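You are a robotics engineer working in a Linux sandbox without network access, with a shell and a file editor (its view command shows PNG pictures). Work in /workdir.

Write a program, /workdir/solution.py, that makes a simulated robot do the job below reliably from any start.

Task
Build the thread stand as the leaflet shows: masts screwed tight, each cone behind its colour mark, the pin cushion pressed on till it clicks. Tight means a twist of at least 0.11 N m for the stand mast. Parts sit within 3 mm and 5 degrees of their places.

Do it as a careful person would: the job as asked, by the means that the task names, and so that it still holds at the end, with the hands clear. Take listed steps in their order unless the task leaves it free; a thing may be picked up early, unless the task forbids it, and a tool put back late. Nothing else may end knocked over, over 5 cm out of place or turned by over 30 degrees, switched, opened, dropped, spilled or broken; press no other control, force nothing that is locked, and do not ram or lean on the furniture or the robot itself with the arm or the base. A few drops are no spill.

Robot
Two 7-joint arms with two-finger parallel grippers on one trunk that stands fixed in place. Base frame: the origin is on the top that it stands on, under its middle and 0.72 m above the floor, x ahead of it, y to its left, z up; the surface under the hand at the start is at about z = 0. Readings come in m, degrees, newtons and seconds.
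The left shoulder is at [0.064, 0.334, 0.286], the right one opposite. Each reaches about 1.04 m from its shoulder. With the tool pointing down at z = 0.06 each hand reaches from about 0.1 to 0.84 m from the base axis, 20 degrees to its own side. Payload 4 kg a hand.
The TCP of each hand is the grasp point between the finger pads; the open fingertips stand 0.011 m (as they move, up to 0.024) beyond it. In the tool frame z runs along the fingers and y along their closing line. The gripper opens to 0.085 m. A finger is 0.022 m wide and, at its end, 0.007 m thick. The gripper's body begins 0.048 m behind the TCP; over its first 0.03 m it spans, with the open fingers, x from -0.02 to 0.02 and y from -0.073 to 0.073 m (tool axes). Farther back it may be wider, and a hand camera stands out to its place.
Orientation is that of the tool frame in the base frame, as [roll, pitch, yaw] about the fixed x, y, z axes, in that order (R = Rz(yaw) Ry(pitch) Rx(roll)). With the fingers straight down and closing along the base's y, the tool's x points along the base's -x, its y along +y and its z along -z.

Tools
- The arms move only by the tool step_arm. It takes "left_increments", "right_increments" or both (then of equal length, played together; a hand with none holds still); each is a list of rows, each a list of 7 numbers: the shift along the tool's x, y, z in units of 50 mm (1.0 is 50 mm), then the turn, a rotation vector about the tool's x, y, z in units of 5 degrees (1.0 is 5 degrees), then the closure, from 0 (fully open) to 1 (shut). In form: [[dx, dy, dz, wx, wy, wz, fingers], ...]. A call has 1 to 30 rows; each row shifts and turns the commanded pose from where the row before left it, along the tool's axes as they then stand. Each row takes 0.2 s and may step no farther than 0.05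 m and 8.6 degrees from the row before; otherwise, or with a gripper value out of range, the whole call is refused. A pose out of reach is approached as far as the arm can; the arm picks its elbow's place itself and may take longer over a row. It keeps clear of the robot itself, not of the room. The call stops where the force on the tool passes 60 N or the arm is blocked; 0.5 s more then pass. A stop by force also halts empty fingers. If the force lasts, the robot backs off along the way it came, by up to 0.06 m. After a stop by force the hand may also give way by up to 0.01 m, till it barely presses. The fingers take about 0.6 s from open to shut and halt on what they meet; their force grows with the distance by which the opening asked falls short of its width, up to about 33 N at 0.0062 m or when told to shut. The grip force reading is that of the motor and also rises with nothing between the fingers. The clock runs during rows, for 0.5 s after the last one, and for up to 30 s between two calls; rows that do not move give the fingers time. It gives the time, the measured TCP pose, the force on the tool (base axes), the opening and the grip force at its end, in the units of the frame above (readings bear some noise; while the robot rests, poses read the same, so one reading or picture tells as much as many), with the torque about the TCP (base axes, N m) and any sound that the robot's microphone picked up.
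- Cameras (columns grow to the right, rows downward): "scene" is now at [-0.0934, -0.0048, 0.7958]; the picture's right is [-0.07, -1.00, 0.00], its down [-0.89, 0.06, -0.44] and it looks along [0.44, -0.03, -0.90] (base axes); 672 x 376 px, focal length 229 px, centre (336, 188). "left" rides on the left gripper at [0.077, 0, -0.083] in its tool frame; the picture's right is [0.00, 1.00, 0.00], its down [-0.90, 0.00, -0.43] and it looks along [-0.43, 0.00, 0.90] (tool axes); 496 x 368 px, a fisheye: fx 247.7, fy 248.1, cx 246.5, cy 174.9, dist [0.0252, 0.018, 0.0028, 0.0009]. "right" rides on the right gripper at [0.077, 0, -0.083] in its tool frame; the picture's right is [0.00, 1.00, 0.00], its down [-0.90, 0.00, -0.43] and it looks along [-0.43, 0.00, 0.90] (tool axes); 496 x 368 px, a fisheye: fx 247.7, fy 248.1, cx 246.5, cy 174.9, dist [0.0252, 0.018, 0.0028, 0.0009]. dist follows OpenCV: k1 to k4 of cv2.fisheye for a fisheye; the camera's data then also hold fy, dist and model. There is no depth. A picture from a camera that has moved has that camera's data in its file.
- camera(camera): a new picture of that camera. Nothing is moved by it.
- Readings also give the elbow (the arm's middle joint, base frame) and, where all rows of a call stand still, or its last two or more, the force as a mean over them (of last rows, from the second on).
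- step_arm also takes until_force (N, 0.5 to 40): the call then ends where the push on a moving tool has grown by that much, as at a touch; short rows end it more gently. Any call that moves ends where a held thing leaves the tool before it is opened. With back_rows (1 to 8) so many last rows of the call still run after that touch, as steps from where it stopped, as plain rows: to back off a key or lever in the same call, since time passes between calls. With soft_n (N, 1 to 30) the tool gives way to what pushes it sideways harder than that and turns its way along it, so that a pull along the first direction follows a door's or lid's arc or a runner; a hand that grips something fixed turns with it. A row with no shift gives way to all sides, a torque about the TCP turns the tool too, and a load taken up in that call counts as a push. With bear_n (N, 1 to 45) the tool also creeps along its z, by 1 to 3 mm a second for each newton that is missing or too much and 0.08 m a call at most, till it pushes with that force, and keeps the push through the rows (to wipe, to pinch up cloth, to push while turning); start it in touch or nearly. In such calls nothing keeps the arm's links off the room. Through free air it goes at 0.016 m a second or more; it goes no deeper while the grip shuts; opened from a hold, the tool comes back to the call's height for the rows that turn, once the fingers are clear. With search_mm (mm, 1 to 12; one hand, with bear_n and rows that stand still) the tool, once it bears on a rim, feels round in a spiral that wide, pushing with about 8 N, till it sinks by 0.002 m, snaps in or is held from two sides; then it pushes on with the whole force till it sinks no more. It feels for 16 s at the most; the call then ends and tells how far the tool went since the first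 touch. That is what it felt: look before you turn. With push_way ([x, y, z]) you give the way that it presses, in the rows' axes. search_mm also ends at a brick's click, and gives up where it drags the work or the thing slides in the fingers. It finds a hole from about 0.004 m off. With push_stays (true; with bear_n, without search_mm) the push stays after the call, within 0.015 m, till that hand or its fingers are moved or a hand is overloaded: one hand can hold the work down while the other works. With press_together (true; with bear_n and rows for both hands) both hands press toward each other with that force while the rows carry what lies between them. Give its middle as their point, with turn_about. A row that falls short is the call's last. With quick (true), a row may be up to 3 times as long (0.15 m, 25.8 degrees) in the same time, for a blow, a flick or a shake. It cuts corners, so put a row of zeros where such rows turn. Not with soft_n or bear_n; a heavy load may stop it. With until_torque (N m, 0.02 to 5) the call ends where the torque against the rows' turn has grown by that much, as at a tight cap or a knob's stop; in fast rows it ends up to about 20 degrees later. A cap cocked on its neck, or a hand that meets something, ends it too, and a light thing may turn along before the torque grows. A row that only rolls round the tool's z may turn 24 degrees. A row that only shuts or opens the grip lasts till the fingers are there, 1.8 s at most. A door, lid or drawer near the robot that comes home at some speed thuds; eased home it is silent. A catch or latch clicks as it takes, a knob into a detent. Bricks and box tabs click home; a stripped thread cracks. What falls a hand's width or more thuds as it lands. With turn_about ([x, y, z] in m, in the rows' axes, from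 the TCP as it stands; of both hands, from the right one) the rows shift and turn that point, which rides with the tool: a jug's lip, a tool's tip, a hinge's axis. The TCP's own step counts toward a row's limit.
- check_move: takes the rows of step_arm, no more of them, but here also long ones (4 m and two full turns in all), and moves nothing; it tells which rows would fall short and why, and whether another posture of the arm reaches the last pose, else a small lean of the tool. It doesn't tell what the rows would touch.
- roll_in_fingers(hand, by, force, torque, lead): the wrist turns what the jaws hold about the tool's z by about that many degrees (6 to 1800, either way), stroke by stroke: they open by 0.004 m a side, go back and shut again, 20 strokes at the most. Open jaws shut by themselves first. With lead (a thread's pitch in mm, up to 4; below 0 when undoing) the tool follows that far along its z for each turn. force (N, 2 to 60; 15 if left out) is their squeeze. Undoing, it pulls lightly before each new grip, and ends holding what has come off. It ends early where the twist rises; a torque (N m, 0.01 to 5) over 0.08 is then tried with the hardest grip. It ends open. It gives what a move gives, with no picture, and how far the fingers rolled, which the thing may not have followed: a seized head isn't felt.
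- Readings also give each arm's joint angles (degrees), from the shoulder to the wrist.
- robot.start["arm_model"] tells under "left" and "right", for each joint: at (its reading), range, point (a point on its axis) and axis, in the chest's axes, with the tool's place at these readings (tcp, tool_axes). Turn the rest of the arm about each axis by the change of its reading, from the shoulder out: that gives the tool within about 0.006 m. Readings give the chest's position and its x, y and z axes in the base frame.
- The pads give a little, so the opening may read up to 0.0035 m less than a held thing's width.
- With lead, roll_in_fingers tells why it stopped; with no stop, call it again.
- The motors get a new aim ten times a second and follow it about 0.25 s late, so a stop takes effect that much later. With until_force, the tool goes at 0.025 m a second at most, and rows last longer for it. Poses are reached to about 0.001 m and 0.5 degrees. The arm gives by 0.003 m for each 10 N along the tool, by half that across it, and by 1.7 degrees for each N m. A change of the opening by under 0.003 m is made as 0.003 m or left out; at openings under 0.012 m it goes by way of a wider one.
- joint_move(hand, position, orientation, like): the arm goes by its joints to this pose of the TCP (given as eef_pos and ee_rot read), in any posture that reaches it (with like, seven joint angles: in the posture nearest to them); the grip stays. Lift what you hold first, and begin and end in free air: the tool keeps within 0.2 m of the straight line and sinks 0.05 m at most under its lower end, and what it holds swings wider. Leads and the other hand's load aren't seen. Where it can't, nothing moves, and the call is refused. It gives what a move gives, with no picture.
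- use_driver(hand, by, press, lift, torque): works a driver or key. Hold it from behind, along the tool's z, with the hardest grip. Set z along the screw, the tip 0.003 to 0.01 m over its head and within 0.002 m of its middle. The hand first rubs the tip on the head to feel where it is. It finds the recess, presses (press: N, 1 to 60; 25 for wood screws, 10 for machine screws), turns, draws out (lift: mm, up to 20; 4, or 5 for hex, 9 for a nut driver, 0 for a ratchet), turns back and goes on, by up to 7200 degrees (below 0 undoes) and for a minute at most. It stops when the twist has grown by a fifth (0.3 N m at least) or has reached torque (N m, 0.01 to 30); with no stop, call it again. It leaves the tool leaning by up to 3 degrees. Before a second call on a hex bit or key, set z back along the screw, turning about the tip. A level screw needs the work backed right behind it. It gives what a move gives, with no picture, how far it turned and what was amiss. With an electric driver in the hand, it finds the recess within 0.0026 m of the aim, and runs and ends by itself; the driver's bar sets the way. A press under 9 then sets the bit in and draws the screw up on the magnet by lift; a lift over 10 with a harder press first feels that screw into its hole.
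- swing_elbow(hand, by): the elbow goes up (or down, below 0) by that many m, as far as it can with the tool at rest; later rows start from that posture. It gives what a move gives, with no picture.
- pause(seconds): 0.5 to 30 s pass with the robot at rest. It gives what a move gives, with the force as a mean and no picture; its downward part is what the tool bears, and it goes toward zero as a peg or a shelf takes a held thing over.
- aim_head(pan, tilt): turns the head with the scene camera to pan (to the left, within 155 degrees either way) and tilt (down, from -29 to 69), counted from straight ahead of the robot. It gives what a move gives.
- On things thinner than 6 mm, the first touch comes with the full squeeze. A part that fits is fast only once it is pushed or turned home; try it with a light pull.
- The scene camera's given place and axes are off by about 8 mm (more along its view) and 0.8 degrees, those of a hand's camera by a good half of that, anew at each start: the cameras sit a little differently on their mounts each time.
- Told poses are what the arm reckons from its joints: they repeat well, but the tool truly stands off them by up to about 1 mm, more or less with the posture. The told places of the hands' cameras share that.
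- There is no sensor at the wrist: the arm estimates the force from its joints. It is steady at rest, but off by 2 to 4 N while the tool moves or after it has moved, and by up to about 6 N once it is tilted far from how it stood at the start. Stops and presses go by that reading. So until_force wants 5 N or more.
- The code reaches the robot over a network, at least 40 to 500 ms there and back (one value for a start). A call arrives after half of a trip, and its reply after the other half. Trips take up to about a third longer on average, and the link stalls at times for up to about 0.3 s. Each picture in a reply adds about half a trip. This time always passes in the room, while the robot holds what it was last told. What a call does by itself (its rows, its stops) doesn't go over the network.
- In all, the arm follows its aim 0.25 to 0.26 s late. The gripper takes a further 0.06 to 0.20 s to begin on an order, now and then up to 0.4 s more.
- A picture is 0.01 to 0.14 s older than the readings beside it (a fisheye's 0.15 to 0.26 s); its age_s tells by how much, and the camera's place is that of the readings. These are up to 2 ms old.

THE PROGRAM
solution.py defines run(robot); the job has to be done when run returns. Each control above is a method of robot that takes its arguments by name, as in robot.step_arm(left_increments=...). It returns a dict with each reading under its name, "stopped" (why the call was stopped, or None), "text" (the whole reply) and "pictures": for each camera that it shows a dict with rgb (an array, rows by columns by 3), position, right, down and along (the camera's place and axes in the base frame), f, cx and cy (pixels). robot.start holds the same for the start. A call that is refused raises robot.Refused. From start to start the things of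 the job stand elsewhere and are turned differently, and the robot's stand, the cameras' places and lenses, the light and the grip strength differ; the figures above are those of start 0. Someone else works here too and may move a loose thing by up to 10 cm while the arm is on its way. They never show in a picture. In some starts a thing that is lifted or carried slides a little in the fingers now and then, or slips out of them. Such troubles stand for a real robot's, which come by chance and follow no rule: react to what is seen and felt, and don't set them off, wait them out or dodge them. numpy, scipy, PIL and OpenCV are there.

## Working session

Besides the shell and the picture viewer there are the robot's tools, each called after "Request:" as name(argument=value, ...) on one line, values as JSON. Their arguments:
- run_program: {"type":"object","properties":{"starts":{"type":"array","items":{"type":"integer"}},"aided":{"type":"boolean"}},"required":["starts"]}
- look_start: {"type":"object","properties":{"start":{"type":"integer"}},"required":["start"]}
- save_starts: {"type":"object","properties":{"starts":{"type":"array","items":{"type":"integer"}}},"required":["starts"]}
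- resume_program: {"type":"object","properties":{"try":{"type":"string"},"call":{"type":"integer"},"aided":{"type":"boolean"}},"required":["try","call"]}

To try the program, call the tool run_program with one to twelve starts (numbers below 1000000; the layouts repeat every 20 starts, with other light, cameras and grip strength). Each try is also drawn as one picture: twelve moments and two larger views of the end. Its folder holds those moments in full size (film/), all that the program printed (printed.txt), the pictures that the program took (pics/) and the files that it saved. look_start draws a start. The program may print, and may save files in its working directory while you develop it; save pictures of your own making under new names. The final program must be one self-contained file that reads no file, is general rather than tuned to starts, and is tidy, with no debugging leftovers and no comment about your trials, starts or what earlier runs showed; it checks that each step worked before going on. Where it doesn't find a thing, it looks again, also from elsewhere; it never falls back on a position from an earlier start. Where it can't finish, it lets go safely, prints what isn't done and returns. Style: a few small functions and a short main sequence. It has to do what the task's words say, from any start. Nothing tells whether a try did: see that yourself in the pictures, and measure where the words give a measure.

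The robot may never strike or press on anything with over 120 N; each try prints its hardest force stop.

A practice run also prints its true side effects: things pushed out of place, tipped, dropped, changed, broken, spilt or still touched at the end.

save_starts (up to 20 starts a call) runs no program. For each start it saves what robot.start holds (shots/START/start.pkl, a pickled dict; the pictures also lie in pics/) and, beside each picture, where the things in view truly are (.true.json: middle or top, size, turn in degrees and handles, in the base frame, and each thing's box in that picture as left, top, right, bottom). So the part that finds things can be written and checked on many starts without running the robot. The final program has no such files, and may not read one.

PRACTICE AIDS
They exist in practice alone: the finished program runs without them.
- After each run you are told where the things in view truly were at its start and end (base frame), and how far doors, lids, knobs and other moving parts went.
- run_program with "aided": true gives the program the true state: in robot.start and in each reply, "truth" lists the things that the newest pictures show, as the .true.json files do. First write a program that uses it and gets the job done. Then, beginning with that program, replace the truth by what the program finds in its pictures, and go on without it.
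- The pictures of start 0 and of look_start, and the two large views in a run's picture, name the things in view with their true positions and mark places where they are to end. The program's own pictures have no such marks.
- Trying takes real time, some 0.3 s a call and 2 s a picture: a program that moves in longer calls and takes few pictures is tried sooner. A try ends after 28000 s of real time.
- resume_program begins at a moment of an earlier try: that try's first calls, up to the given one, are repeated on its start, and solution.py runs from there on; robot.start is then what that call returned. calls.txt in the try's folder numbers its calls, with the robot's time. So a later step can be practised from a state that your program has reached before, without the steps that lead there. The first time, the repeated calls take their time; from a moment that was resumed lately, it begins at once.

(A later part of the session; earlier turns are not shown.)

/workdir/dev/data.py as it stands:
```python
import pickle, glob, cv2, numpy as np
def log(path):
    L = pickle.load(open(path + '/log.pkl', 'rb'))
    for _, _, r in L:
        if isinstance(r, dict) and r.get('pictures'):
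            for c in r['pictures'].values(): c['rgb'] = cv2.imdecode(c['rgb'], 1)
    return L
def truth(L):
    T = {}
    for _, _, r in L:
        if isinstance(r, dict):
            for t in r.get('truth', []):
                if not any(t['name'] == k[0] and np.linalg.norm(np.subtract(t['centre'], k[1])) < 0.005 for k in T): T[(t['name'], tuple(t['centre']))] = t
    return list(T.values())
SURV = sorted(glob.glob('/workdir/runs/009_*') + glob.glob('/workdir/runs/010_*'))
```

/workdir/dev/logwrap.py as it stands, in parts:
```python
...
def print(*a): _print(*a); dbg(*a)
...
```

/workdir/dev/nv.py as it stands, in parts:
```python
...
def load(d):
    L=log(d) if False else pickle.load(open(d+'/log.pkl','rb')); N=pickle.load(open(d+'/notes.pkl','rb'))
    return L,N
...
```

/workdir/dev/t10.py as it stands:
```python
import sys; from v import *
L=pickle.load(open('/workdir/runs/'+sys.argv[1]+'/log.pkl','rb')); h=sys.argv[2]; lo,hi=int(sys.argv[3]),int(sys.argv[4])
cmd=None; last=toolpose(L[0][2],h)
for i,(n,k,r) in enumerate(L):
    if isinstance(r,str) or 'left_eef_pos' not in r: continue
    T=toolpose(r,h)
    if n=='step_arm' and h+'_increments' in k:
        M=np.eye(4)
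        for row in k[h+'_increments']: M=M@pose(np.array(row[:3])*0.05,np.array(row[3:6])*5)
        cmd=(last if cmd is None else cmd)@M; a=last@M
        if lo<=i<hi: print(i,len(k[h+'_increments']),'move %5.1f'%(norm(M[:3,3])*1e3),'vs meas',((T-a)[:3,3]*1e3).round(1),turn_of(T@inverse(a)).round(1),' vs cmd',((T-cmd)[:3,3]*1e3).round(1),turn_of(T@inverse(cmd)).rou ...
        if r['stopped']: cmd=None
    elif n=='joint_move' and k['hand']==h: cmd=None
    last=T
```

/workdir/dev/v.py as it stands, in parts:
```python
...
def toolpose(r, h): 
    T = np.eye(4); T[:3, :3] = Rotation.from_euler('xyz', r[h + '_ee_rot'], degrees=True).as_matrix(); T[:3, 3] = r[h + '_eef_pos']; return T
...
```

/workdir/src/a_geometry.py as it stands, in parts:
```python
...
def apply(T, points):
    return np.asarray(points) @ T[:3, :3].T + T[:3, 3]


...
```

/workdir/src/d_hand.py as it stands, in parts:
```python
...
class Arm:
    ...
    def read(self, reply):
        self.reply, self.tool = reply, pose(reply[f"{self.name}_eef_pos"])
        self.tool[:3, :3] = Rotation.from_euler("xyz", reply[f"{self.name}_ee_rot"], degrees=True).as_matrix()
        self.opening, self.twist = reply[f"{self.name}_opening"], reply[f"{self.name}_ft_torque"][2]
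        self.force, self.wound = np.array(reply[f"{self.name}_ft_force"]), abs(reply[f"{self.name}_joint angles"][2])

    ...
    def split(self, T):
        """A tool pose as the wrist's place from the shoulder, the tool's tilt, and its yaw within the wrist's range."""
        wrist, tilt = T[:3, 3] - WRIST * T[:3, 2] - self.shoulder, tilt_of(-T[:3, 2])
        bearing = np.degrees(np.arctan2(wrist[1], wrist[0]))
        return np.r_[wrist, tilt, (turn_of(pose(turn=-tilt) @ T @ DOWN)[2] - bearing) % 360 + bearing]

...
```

```bash
cd /workdir/dev; export OMP_NUM_THREADS=1; python3 t10.py 012_start11 left 170 280 | cut -c1-130; python3 t10.py 012_start4 left 184 215 | cut -c1-130
```

```text
171 7 move   0.5 vs meas [ 0.2 -0.4 -0.3] [-0.1  0.1  0. ]  vs cmd [ 0.2 -0.4 -0.3] [-0.1  0.1  0. ]  0.0852
173 1 move   0.0 vs meas [ 0.   0.  -0.1] [-0. -0. -0.]  vs cmd [ 0.   0.  -0.1] [-0. -0. -0.]  0.0264
174 19 move 262.9 vs meas [0.2 0.9 0.1] [-0.  0.  0.]  vs cmd [ 0.2  0.9 -0. ] [-0.  0.  0.]  0.0264
176 1 move   0.0 vs meas [0.1 0.  0.2] [ 0.  -0.1 -0. ]  vs cmd [0.3 0.9 0.2] [-0.  -0.1  0. ]  0.0264
177 7 move  80.0 vs meas [ 0.1 -0.4 -0.2] [-0. -0.  0.]  vs cmd [ 0.3  0.5 -0. ] [-0.  -0.1  0. ]  0.0264
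178 17 move 202.9 vs meas [ 0.4 -0.3 -0.3] [ 0.3 -0.  -0. ]  vs cmd [ 0.4  0.2 -0.2] [ 0.3 -0.1 -0. ]  0.0264
180 1 move   0.0 vs meas [0.  0.1 0.1] [-0.4  0.   0. ]  vs cmd [0.  0.1 0.1] [-0.4  0.   0. ]  0.0264
181 19 move 246.5 vs meas [-0.2  0.7 -0.1] [ 0.  -0.1  0. ]  vs cmd [-0.2 -0.8  0.8] [-0.4 -0.1 -0. ]  0.0264
183 1 move   0.0 vs meas [-0.   0.1  0.1] [ 0.1  0.  -0. ]  vs cmd [-0.2 -0.7  0.9] [-0.3 -0.1 -0. ]  0.0264
184 7 move  80.0 vs meas [-0.6 -0.3  0. ] [ 0.  -0.   0.1]  vs cmd [-1.  -0.5  0.9] [-0.3 -0.1  0.1]  0.0264
185 16 move 181.0 vs meas [ 0.5  0.  -0. ] [-0.   0.1  0.1]  vs cmd [-0.9  0.3  0.3] [-0.3  0.   0.2]  0.0264
187 1 move   0.0 vs meas [0.1 0.1 0. ] [ 0. -0.  0.]  vs cmd [0.1 0.1 0. ] [ 0. -0.  0.]  0.0264
188 19 move 246.1 vs meas [-0.3 -0.   1.2] [-0.  -0.2 -0.2]  vs cmd [-0.2  0.1  1.2] [-0.  -0.2 -0.2]  0.0264
190 1 move   0.0 vs meas [ 0.4 -0.2 -0.2] [ 0. -0. -0.]  vs cmd [ 0.2 -0.1  1. ] [-0.  -0.2 -0.2]  0.0264
191 7 move  80.0 vs meas [0.7 0.5 0.1] [ 0.  0. -0.]  vs cmd [0.6 0.4 1.1] [-0.  -0.2 -0.2]  0.0264
192 1 move   0.0 vs meas [ 0.  -0.1 -0.2] [ 0. -0. -0.]  vs cmd [0.6 0.3 0.9] [-0.  -0.2 -0.2]  0.0264
193 13 move 108.9 vs meas [-0.9  0.4 -0.4] [-0.   0.2  0.1]  vs cmd [-0.1  0.4  0.7] [-0.  -0.  -0.1]  0.0264
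195 1 move   0.0 vs meas [0.1 0.2 0.3] [0. 0. 0.]  vs cmd [0.  0.6 1. ] [-0.  -0.  -0.1]  0.0264
196 6 move  80.0 vs meas [-0.1 -0.4  0.4] [ 0.1  0.  -0. ]  vs cmd [-0.1  0.2  1.4] [ 0.1  0.  -0.1]  0.0264
197 1 move   0.0 vs meas [-0.   0.  -0.1] [-0.1 -0.   0. ]  vs cmd [-0.1  0.2  1.3] [-0.  -0.  -0.1]  0.0396
198 15 move 206.9 vs meas [ 0.1 -0.  -0.1] [-0.1 -0.1  0. ]  vs cmd [-0.2  0.4  1.3] [-0.1 -0.1 -0.1]  0.0396
200 3 move  12.0 vs meas [ 0.2  0.  -0.3] [-0.1 -0.1  0. ]  vs cmd [-0.   0.4  1. ] [-0.2 -0.1 -0. ]  0.0396
201 6 move  29.2 vs meas [ 0.5  0.  -0.1] [ 0.4 -0.  -0. ]  vs cmd [0.5 0.3 0.9] [ 0.1 -0.2 -0.1]  0.0396
202 1 move   0.0 vs meas [-0.1  0.  -0. ] [ 0.  0. -0.]  vs cmd [0.4 0.3 0.9] [ 0.1 -0.2 -0.1]  0.0195
203 6 move  30.0 vs meas [ 0.   0.2 -0. ] [0. 0. 0.]  vs cmd [0.3 0.5 0.9] [ 0.1 -0.2 -0.1]  0.0195
204 23 move 168.0 vs meas [0.3 0.4 0. ] [-0.2 -0.1  0. ]  vs cmd [0.3 0.8 0.5] [-0.  -0.3 -0.1]  0.0195
206 3 move   6.2 vs meas [-0.1 -0.1 -0.1] [ 0.1 -0.   0. ]  vs cmd [0.1 0.7 0.4] [ 0.1 -0.3 -0.1]  0.0195
208 29 move  57.0 vs meas [-0.8 -1.1  5.6] [-0.  0. -0.]  vs cmd [-0.4 -0.3  6. ] [ 0.1 -0.3 -0.1] STOP 0.0195
210 1 move   0.0 vs meas [ 0.1 -0.  -0. ] [-0.1  0.1 -0. ]  vs cmd [ 0.1 -0.  -0. ] [-0.1  0.1 -0. ]  0.0396
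211 5 move  41.1 vs meas [ 0.3  0.1 -0.5] [ 0.1 -0.1  0. ]  vs cmd [ 0.4  0.2 -0.5] [-0.  0. -0.]  0.0396
213 27 move 444.0 vs meas [ 0.2 -0.2 -0.2] [-0.1  0.1 -0.1]  vs cmd [ 0.6 -0.  -0.7] [-0.1  0.1 -0.1]  0.0396
215 1 move   0.0 vs meas [ 0.  -0.1 -0.2] [-0.1  0.1  0. ]  vs cmd [ 0.  -0.1 -0.2] [-0.1  0.1  0. ]  0.0396
216 22 move 319.4 vs meas [-1.2 -1.   0.4] [-0.2  0.  -0.3]  vs cmd [-1.5 -1.4  0.4] [-0.3  0.1 -0.3]  0.0396
218 3 move  12.4 vs meas [0.  0.1 0.3] [-0.2 -0.   0.2]  vs cmd [-1.5 -1.3  0.7] [-0.5  0.1 -0. ]  0.0396
219 6 move  29.7 vs meas [ 0.5 -0.  -0.2] [0.3 0.  0.1]  vs cmd [-1.  -1.6  0.5] [-0.2  0.1  0.1]  0.0396
220 1 move   0.0 vs meas [-0.2  0.  -0.2] [ 0.  -0.1 -0. ]  vs cmd [-1.2 -1.6  0.3] [-0.2 -0.   0.1]  0.0207
221 6 move  30.0 vs meas [ 0.3 -0.   0. ] [ 0. -0.  0.]  vs cmd [-0.9 -1.5  0.3] [-0.2 -0.   0.1]  0.0207
222 21 move 253.7 vs meas [-1.7  0.4  0.4] [-0.1 -0.  -0. ]  vs cmd [-2.1 -1.1  1.4] [-0.3 -0.1  0.1]  0.0207
224 3 move   6.9 vs meas [ 0.4 -0.5 -0.2] [ 0.2  0.3 -0.1]  vs cmd [-1.7 -1.7  1.2] [-0.1  0.2  0. ]  0.0207
226 3 move   0.4 vs meas [0.6 0.7 0.2] [-0.  -0.   0.1]  vs cmd [-1.2 -1.   1.4] [-0.1  0.2  0.1]  0.0207
227 3 move   0.9 vs meas [-0.6 -0.3 -0.5] [-0.  -0.  -0.1]  vs cmd [-1.8 -1.3  0.9] [-0.1  0.2  0. ]  0.0207
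228 3 move   0.7 vs meas [ 0.6 -0.4  0.1] [-0.  -0.   0.1]  vs cmd [-1.2 -1.7  1. ] [-0.1  0.2  0.1]  0.0207
229 3 move   0.7 vs meas [-0.1  0.3 -0.3] [-0. -0.  0.]  vs cmd [-1.4 -1.5  0.7] [-0.1  0.2  0.1]  0.0207
230 29 move  57.0 vs meas [ 0.2 -1.   6.5] [-0. -0. -0.]  vs cmd [-1.4 -2.6  7.2] [-0.1  0.2  0.1] STOP 0.0207
232 1 move   0.0 vs meas [0. 0. 0.] [-0.  0.  0.]  vs cmd [0. 0. 0.] [-0.  0.  0.]  0.0396
233 5 move  41.3 vs meas [-0.  -0.5  0.5] [-0. -0.  0.]  vs cmd [-0.  -0.5  0.5] [-0. -0.  0.]  0.0396
236 27 move 503.6 vs meas [ 1.9  0.7 -0.6] [-0.  -0.3 -0.3]  vs cmd [ 1.9  0.2 -0.3] [-0.  -0.3 -0.3]  0.0396
255 1 move   0.0 vs meas [ 0. -0.  0.] [ 0. -0. -0.]  vs cmd [ 1.9  0.3 -0.3] [-0.  -0.3 -0.3]  0.0396
258 22 move 298.3 vs meas [-0.6  0.1  0.3] [ 0.1 -0.1  0.1]  vs cmd [ 2.  -0.4  0.8] [ 0.1 -0.4 -0.2]  0.0396
260 3 move  13.4 vs meas [ 0.2  0.4 -0.5] [ 0.2 -0.1 -0.2]  vs cmd [2.3 0.1 0.3] [ 0.3 -0.5 -0.3]  0.0396
261 7 move  33.3 vs meas [ 0.7 -0.2 -0.2] [-0.4  0.3 -0.2]  vs cmd [3.2 0.1 0.1] [-0.1 -0.2 -0.5]  0.0396
262 1 move   0.0 vs meas [-0.5 -0.2 -0. ] [-0.   0.   0.3]  vs cmd [ 2.7 -0.1  0.1] [-0.1 -0.2 -0.2]  0.0204
263 6 move  30.0 vs meas [-0.2  0.4  0.4] [-0. -0. -0.]  vs cmd [2.4 0.3 0.5] [-0.1 -0.2 -0.2]  0.0204
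264 29 move 524.6 vs meas [ 0.4  0.3 -1.6] [ 0.1  0.1 -0.2]  vs cmd [ 0.9  1.2 -0.9] [ 0.1 -0.1 -0.4]  0.0204
266 3 move   4.7 vs meas [-0.4  0.1  0.1] [0.2 0.  0. ]  vs cmd [ 0.5  1.3 -0.7] [ 0.2 -0.1 -0.4]  0.0204
268 3 move   0.5 vs meas [ 0.7 -0.2  0. ] [ 0.  0. -0.]  vs cmd [ 1.2  1.1 -0.7] [ 0.2 -0.1 -0.4]  0.0204
269 3 move   0.8 vs meas [-0.4 -0.3 -0.1] [ 0.  0. -0.]  vs cmd [ 0.8  0.8 -0.8] [ 0.2 -0.1 -0.4]  0.0204
270 3 move   0.5 vs meas [-0.4 -0.3 -0.1] [ 0.  0. -0.]  vs cmd [ 0.5  0.5 -0.9] [ 0.2 -0.1 -0.4]  0.0204
271 3 move   0.5 vs meas [-0.4  0.9 -0.1] [ 0.  0. -0.]  vs cmd [ 0.1  1.4 -1. ] [ 0.2 -0.1 -0.4]  0.0204
272 29 move  57.0 vs meas [ 1.1 -0.1  5.6] [-0.2 -0.2 -0.1]  vs cmd [1.3 1.5 4.6] [ 0.  -0.3 -0.4] STOP 0.0204
274 1 move   0.0 vs meas [ 0.1 -0.  -0.1] [ 0. -0. -0.]  vs cmd [ 0.1 -0.  -0.1] [ 0. -0. -0.]  0.0393
275 5 move  41.0 vs meas [-0.1  0.4  0.3] [-0. -0.  0.]  vs cmd [0.  0.4 0.2] [-0. -0.  0.]  0.0393
277 1 move   0.0 vs meas [ 0. -0. -0.] [ 0. -0. -0.]  vs cmd [0.  0.4 0.2] [-0. -0.  0.]  0.0363
278 16 move 153.0 vs meas [0.1 0.1 0.2] [0.  0.2 0.1]  vs cmd [0.1 0.5 0.4] [0.  0.2 0.1]  0.0363
185 3 move  12.3 vs meas [ 0.3 -0.1  0.1] [-0.3  0.2  0.2]  vs cmd [ 0.8 -0.6  0.8] [-0.1 -0.1 -0.1]  0.0256
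186 7 move  34.6 vs meas [-0.7  0.1 -0.4] [ 0.2 -0.2  0.2]  vs cmd [ 0.1 -0.5  0.5] [ 0.1 -0.3  0.1]  0.0256
187 1 move   0.0 vs meas [ 0.3  0.2 -0.5] [ 0.1 -0.1 -0. ]  vs cmd [ 0.4 -0.3 -0. ] [ 0.2 -0.4  0. ]  0.008
188 6 move  30.0 vs meas [ 0.3 -0.5  0.4] [-0.   0.1  0. ]  vs cmd [ 0.5 -0.9  0.4] [ 0.2 -0.3  0. ]  0.008
189 30 move 527.6 vs meas [-2.4  0.6  1.7] [-0.3  0.  -0.3]  vs cmd [-1.4 -0.5 -0.7] [-0.1 -0.3 -0.3]  0.008
190 2 move   0.0 vs meas [0.3 0.2 0.4] [-0.   0.1  0.1]  vs cmd [-1.1 -0.3 -0.3] [-0.1 -0.2 -0.2]  0.008
192 3 move   7.5 vs meas [ 0.3  0.4 -0.9] [ 0.2 -0.1  0. ]  vs cmd [-0.7  0.  -1.1] [ 0.1 -0.3 -0.2]  0.008
194 3 move   0.8 vs meas [ 0.6 -0.3  0.2] [-0. -0. -0.]  vs cmd [-0.1 -0.3 -0.9] [ 0.1 -0.3 -0.2]  0.008
195 3 move   0.7 vs meas [-0.7 -0.5  0. ] [-0.  -0.   0.1]  vs cmd [-0.8 -0.8 -0.9] [ 0.1 -0.3 -0.1]  0.008
196 3 move   0.9 vs meas [0.4 0.8 1.2] [ 0.  0. -0.]  vs cmd [-0.4 -0.1  0.3] [ 0.1 -0.3 -0.1]  0.008
197 3 move   0.9 vs meas [-0.5 -0.4 -0.4] [ 0.   0.  -0.1]  vs cmd [-0.8 -0.5 -0.1] [ 0.1 -0.3 -0.2]  0.008
198 13 move  25.0 vs meas [-0.  -0.2 17.9] [-0.  0. -0.]  vs cmd [-0.7 -0.6 17.8] [ 0.1 -0.3 -0.2] STOP 0.008
200 3 move   6.5 vs meas [ 0.   0.1 -0.4] [-0.  -0.   0.1]  vs cmd [ 0.   0.1 -0.4] [-0.  -0.   0.1]  0.008
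202 3 move   1.6 vs meas [-0.1 -0.1  0.8] [ 0.2  0.3 -0. ]  vs cmd [-0.1  0.   0.4] [0.2 0.3 0.1]  0.008
204 13 move  25.0 vs meas [ 0.3 -0.1 16.7] [-0.  0. -0.]  vs cmd [ 0.  -0.  17.1] [0.2 0.3 0.1] STOP 0.008
206 3 move   7.4 vs meas [-0.2  0.1 -0.4] [-0.  0. -0.]  vs cmd [-0.2  0.1 -0.4] [-0.  0. -0.]  0.008
208 3 move   0.5 vs meas [-0.2  0.2  0.5] [-0.3  0.  -0.1]  vs cmd [-0.4  0.3  0.1] [-0.3  0.  -0.1]  0.008
210 3 move   2.9 vs meas [-0.1  0.2  0.1] [ 0.1 -0.   0. ]  vs cmd [-0.4  0.5  0.2] [-0.2  0.  -0. ]  0.008
212 13 move  25.0 vs meas [ 0.6 -0.2 13.7] [ 0. -0.  0.]  vs cmd [ 0.2  0.2 13.9] [-0.2  0.  -0. ] STOP 0.008
214 4 move   9.2 vs meas [-0.3  0.1  0.4] [ 0. -0. -0.]  vs cmd [-0.3  0.1  0.4] [ 0. -0. -0.]  0.008
```

```bash
cd /workdir; grep -l roll_in runs/*/calls.txt; python3 - <<'E'
import pickle,glob
for d in sorted(glob.glob('/workdir/runs/*/calls.txt')):
    if 'roll_in' in open(d).read():
        try: L=pickle.load(open(d.replace('calls.txt','log.pkl'),'rb'))
        except Exception as e: print(d,e); continue
        last=None
        for n,k,r in L:
            if isinstance(r,str): continue
            if n=='roll_in_fingers':
                h=k['hand']; print(d[14:26],k,'\n  before',last['clock'],last[h+'_ee_rot'],last[h+'_joint angles'][6],'after',r['clock'],r[h+'_ee_rot'],r[h+'_joint angles'][6],r['stopped'],[l for l in r['text'].split('\n') if not l.startswith(('left','right','clock','chest','head'))])
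            if 'clock' in r and 'left_ee_rot' in r: last=r
E
```

```text
runs/005_start11/calls.txt
runs/006_start11/calls.txt
runs/007_start11/calls.txt
runs/008_start11/calls.txt
/workdir/runs/005_start11/calls.txt [Errno 2] No such file or directory: '/workdir/runs/005_start11/log.pkl'
/workdir/runs/006_start11/calls.txt [Errno 2] No such file or directory: '/workdir/runs/006_start11/log.pkl'
/workdir/runs/007_start11/calls.txt [Errno 2] No such file or directory: '/workdir/runs/007_start11/log.pkl'
/workdir/runs/008_start11/calls.txt [Errno 2] No such file or directory: '/workdir/runs/008_start11/log.pkl'
```

```bash
cd /workdir; for r in 005 006 007 008; do ls runs/${r}_start11 | tr '\n' ' '; echo; grep -n roll_in runs/${r}_start11/calls.txt | cut -c1-200; grep -h -B1 -i 'roll' runs/${r}_start11/printed.txt runs/${r}_start11/dev.txt 2>/dev/null | cut -c1-420 | head -12; done
```

```text
calls.txt film film.png pics printed.txt solution.py 
24:24 72.5 s roll_in_fingers
26:26 137.1 s roll_in_fingers
     T stand mast [0.387, 0.107, 0.094] 90.0 0 [0.025, 0.163]
roll_in_fingers {'hand': 'right', 'by': 720, 'force': 20, 'torque': 0.15, 'lead': 1.25} 49.1   72.5 [0.3867, 0.1064, 0.1438] [-178.7, -0.6, -0.4] F [-0.9, -1.2, -0.4] T [0.19, -0.14, 0.02] o 0.0327 0.2 | None | ['fingers rolled: 720.0', 'strokes: 5']
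--
     T stand mast [0.387, 0.107, 0.092] 90.0 0 [0.023, 0.161]
roll_in_fingers {'hand': 'right', 'by': 720, 'force': 20, 'torque': 0.15, 'lead': 1.25} 61.3   137.1 [0.3869, 0.1069, 0.1414] [-179.5, -0.4, 8.1] F [-1.1, -0.5, -0.2] T [0.11, -0.23, 0.16] o 0.0327 0.0 | the twist at the wrist rose to the torque asked for | ['fingers rolled: 687.0', 'strokes: 7', 'stopped: the twist at the wrist rose to the torque asked for']
calls.txt film film.png pics printed.txt solution.py 
24:24 72.5 s roll_in_fingers
26:26 137.1 s roll_in_fingers
calls.txt film film.png pics printed.txt solution.py 
24:24 72.5 s roll_in_fingers
26:26 137.1 s roll_in_fingers
45:45 223.1 s roll_in_fingers
step_arm {'until_force': 6} 2.9   159.1 [0.4036, -0.1331, 0.1414] [179.9, -0.2, 179.8] F [-0.5, -0.3, 1.5] T [0.12, -0.18, 0.16] o 0.0216 32.2 | stopped in row 8 (right hand): the force on the tool changed by as much as was asked; the commanded pose now lies on the row's line, as far along as the tool got | []
roll_in_fingers {'hand': 'right', 'by': 1800, 'force': 20, 'torque': 0.15, 'lead': 1.25} 71.5   223.1 [0.4027, -0.1331, 0.1378] [-179.9, 0.9, -130.5] F [0.3, -0.1, -0.2] T [0.07, 0.1, 0.11] o 0.0324 0.1 | None | ['fingers rolled: 1030.0', 'strokes: 6']
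calls.txt film film.png pics printed.txt solution.py 
24:24 72.5 s roll_in_fingers
26:26 137.1 s roll_in_fingers
45:45 223.1 s roll_in_fingers
```

```bash
cd /workdir/dev; export OMP_NUM_THREADS=1; python3 - <<'E'
from v import *
L=pickle.load(open('/workdir/runs/012_start4/log.pkl','rb'))
r=L[217][2]
for h in('left','right'):
    T=toolpose(r,h); print(h,r[h+'_elbow'],'wrist',apply(T,(0,0,-0.3095)),'cam',apply(T,(0.077,0,-0.083)),T[:3,3],r[h+'_joint angles'])
E
```

```text
left [0.235, 0.097, 0.5901] wrist [ 0.08 -0.18  0.58] cam [ 0.09 -0.18  0.34] [ 0.19 -0.15  0.29] [55.0, 44.6, -67.9, 73.2, 55.9, 102.1, 47.1]
right [0.0889, -0.324, 0.7062] wrist [ 0.26 -0.15  0.51] cam [ 0.34 -0.17  0.28] [ 0.26 -0.15  0.2 ] [22.8, 4.2, -19.8, 124.5, 1.4, 51.6, -56.8]
```

View /workdir/runs/012_start4/film.png

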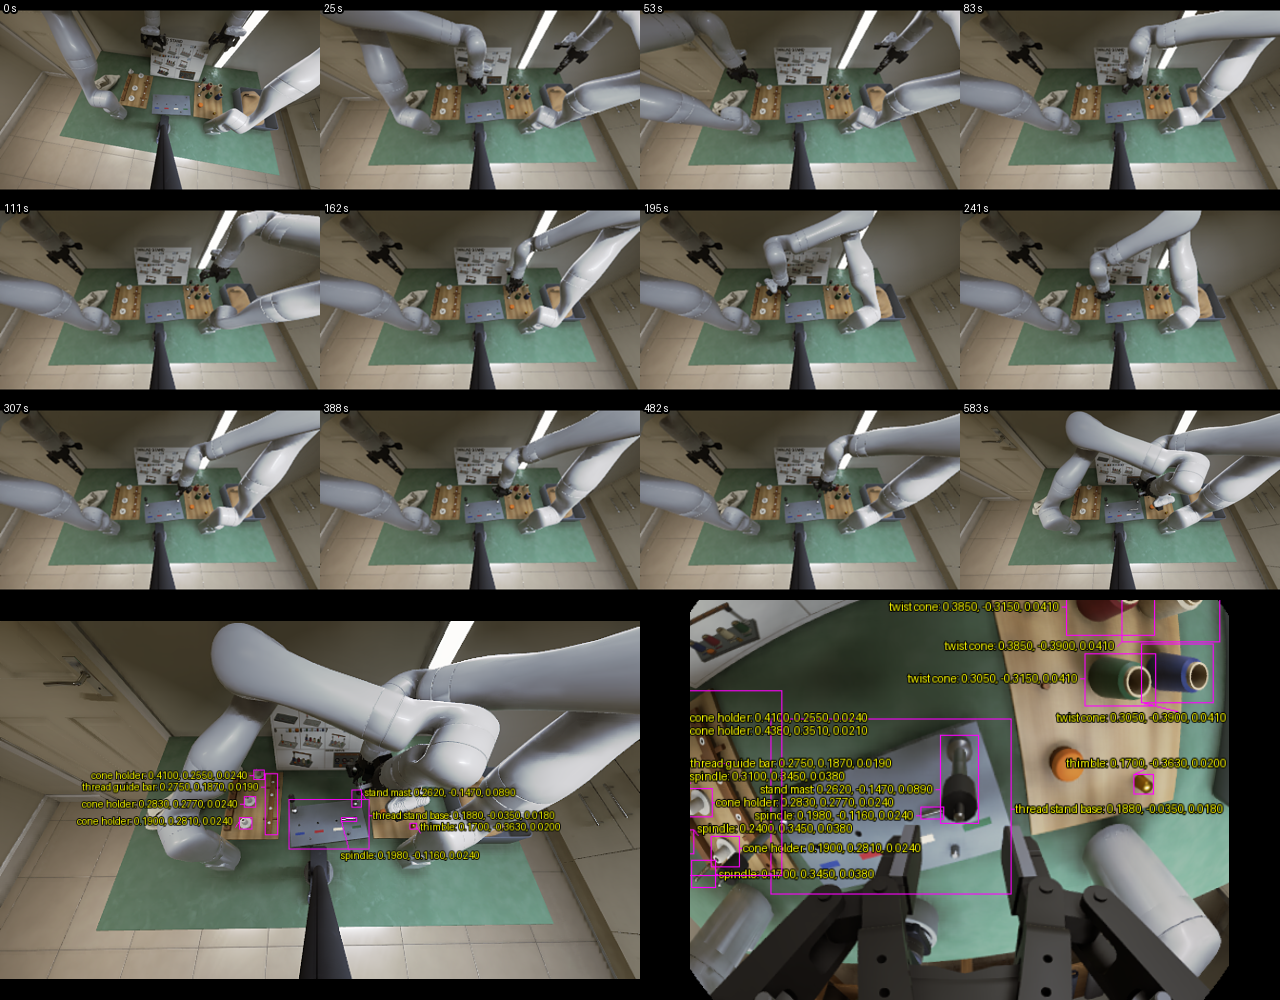

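```bash
cd /workdir/dev; export OMP_NUM_THREADS=1; python3 - <<'E'
from nv import *
L,N=load('/workdir/runs/012_start11')
for i,(n,k,r) in enumerate(L):
    if not isinstance(r,str) and 'heard' in r['text']: print(i,n,{a:b for a,b in r.items() if not a.startswith(('left','right','chest','head ','text','truth','pict'))})
L4,N4=load('/workdir/runs/012_start4')
print({a:b for a,b in L4[217][2].items() if not a.startswith(('left_','right_','chest','head ','text','truth','pict'))})
for i in (313,314,316,317): print(i,L[i][0],L[i][2].get('right_eef_pos'),L[i][2].get('right_ft_force'))
print([ (t['name'],t['centre']) for t in L[-3][2].get('truth',[])][:30], [len(r.get('truth',[])) for _,_,r in L if not isinstance(r,str)][::25])
for n in N:
    if 'cushion' in n['name']: print(n['i'],n['what'],[(t['centre'],t['tilt'],t['foot_top_z']) for t in L[n['i']][2]['truth'] if 'cush' in t['name']])
E
```

```text
316 step_arm {'stopped': None, 'clock': 703.9, 'heard': 'snap'}
{'stopped': None, 'clock': 578.6, 'left hand out of reach, approached as far as the arm can': 'row 4 (row 4: the arm would meet the other arm; short by 0.008 m and 0.0 degrees)', "left joints allow a turn about the tool's z of": [130.0, 0.0]}
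313 step_arm [0.2642, 0.0507, 0.0712] [0.0, -0.9, -0.1]
314 step_arm [0.2642, 0.0512, 0.0555] [-1.6, -0.8, 1.0]
316 step_arm [0.2648, 0.0516, 0.0461] [-3.4, -6.8, 23.4]
317 step_arm [0.2648, 0.0516, 0.0461] [-2.6, -5.0, 16.2]
[('thread stand base', [0.336, -0.017, 0.018]), ('spindle', [0.22, 0.345, 0.038]), ('cone holder', [0.339, -0.05, 0.036]), ('twist cone', [0.326, 0.09, 0.058]), ('spindle', [0.29, 0.345, 0.038]), ('cone holder', [0.327, 0.09, 0.036]), ('twist cone', [0.334, 0.017, 0.058]), ('spindle', [0.36, 0.345, 0.038]), ('cone holder', [0.334, 0.018, 0.036]), ('twist cone', [0.339, -0.05, 0.058]), ('spindle', [0.43, 0.345, 0.038]), ('cone holder', [0.344, -0.124, 0.036]), ('twist cone', [0.343, -0.124, 0.058]), ('thread guide bar', [0.396, -0.012, 0.148]), ('thimble', [0.284, -0.094, 0.032]), ('stand mast', [0.387, 0.107, 0.089])] [16, 16, 16, 16, 16, 16, 16, 16, 16, 16, 16, 16, 16, 16, 16, 16, 16, 16]
301 sharpen []
307 align []
309 align []
315 inserted []
320 check []
336 check []
```

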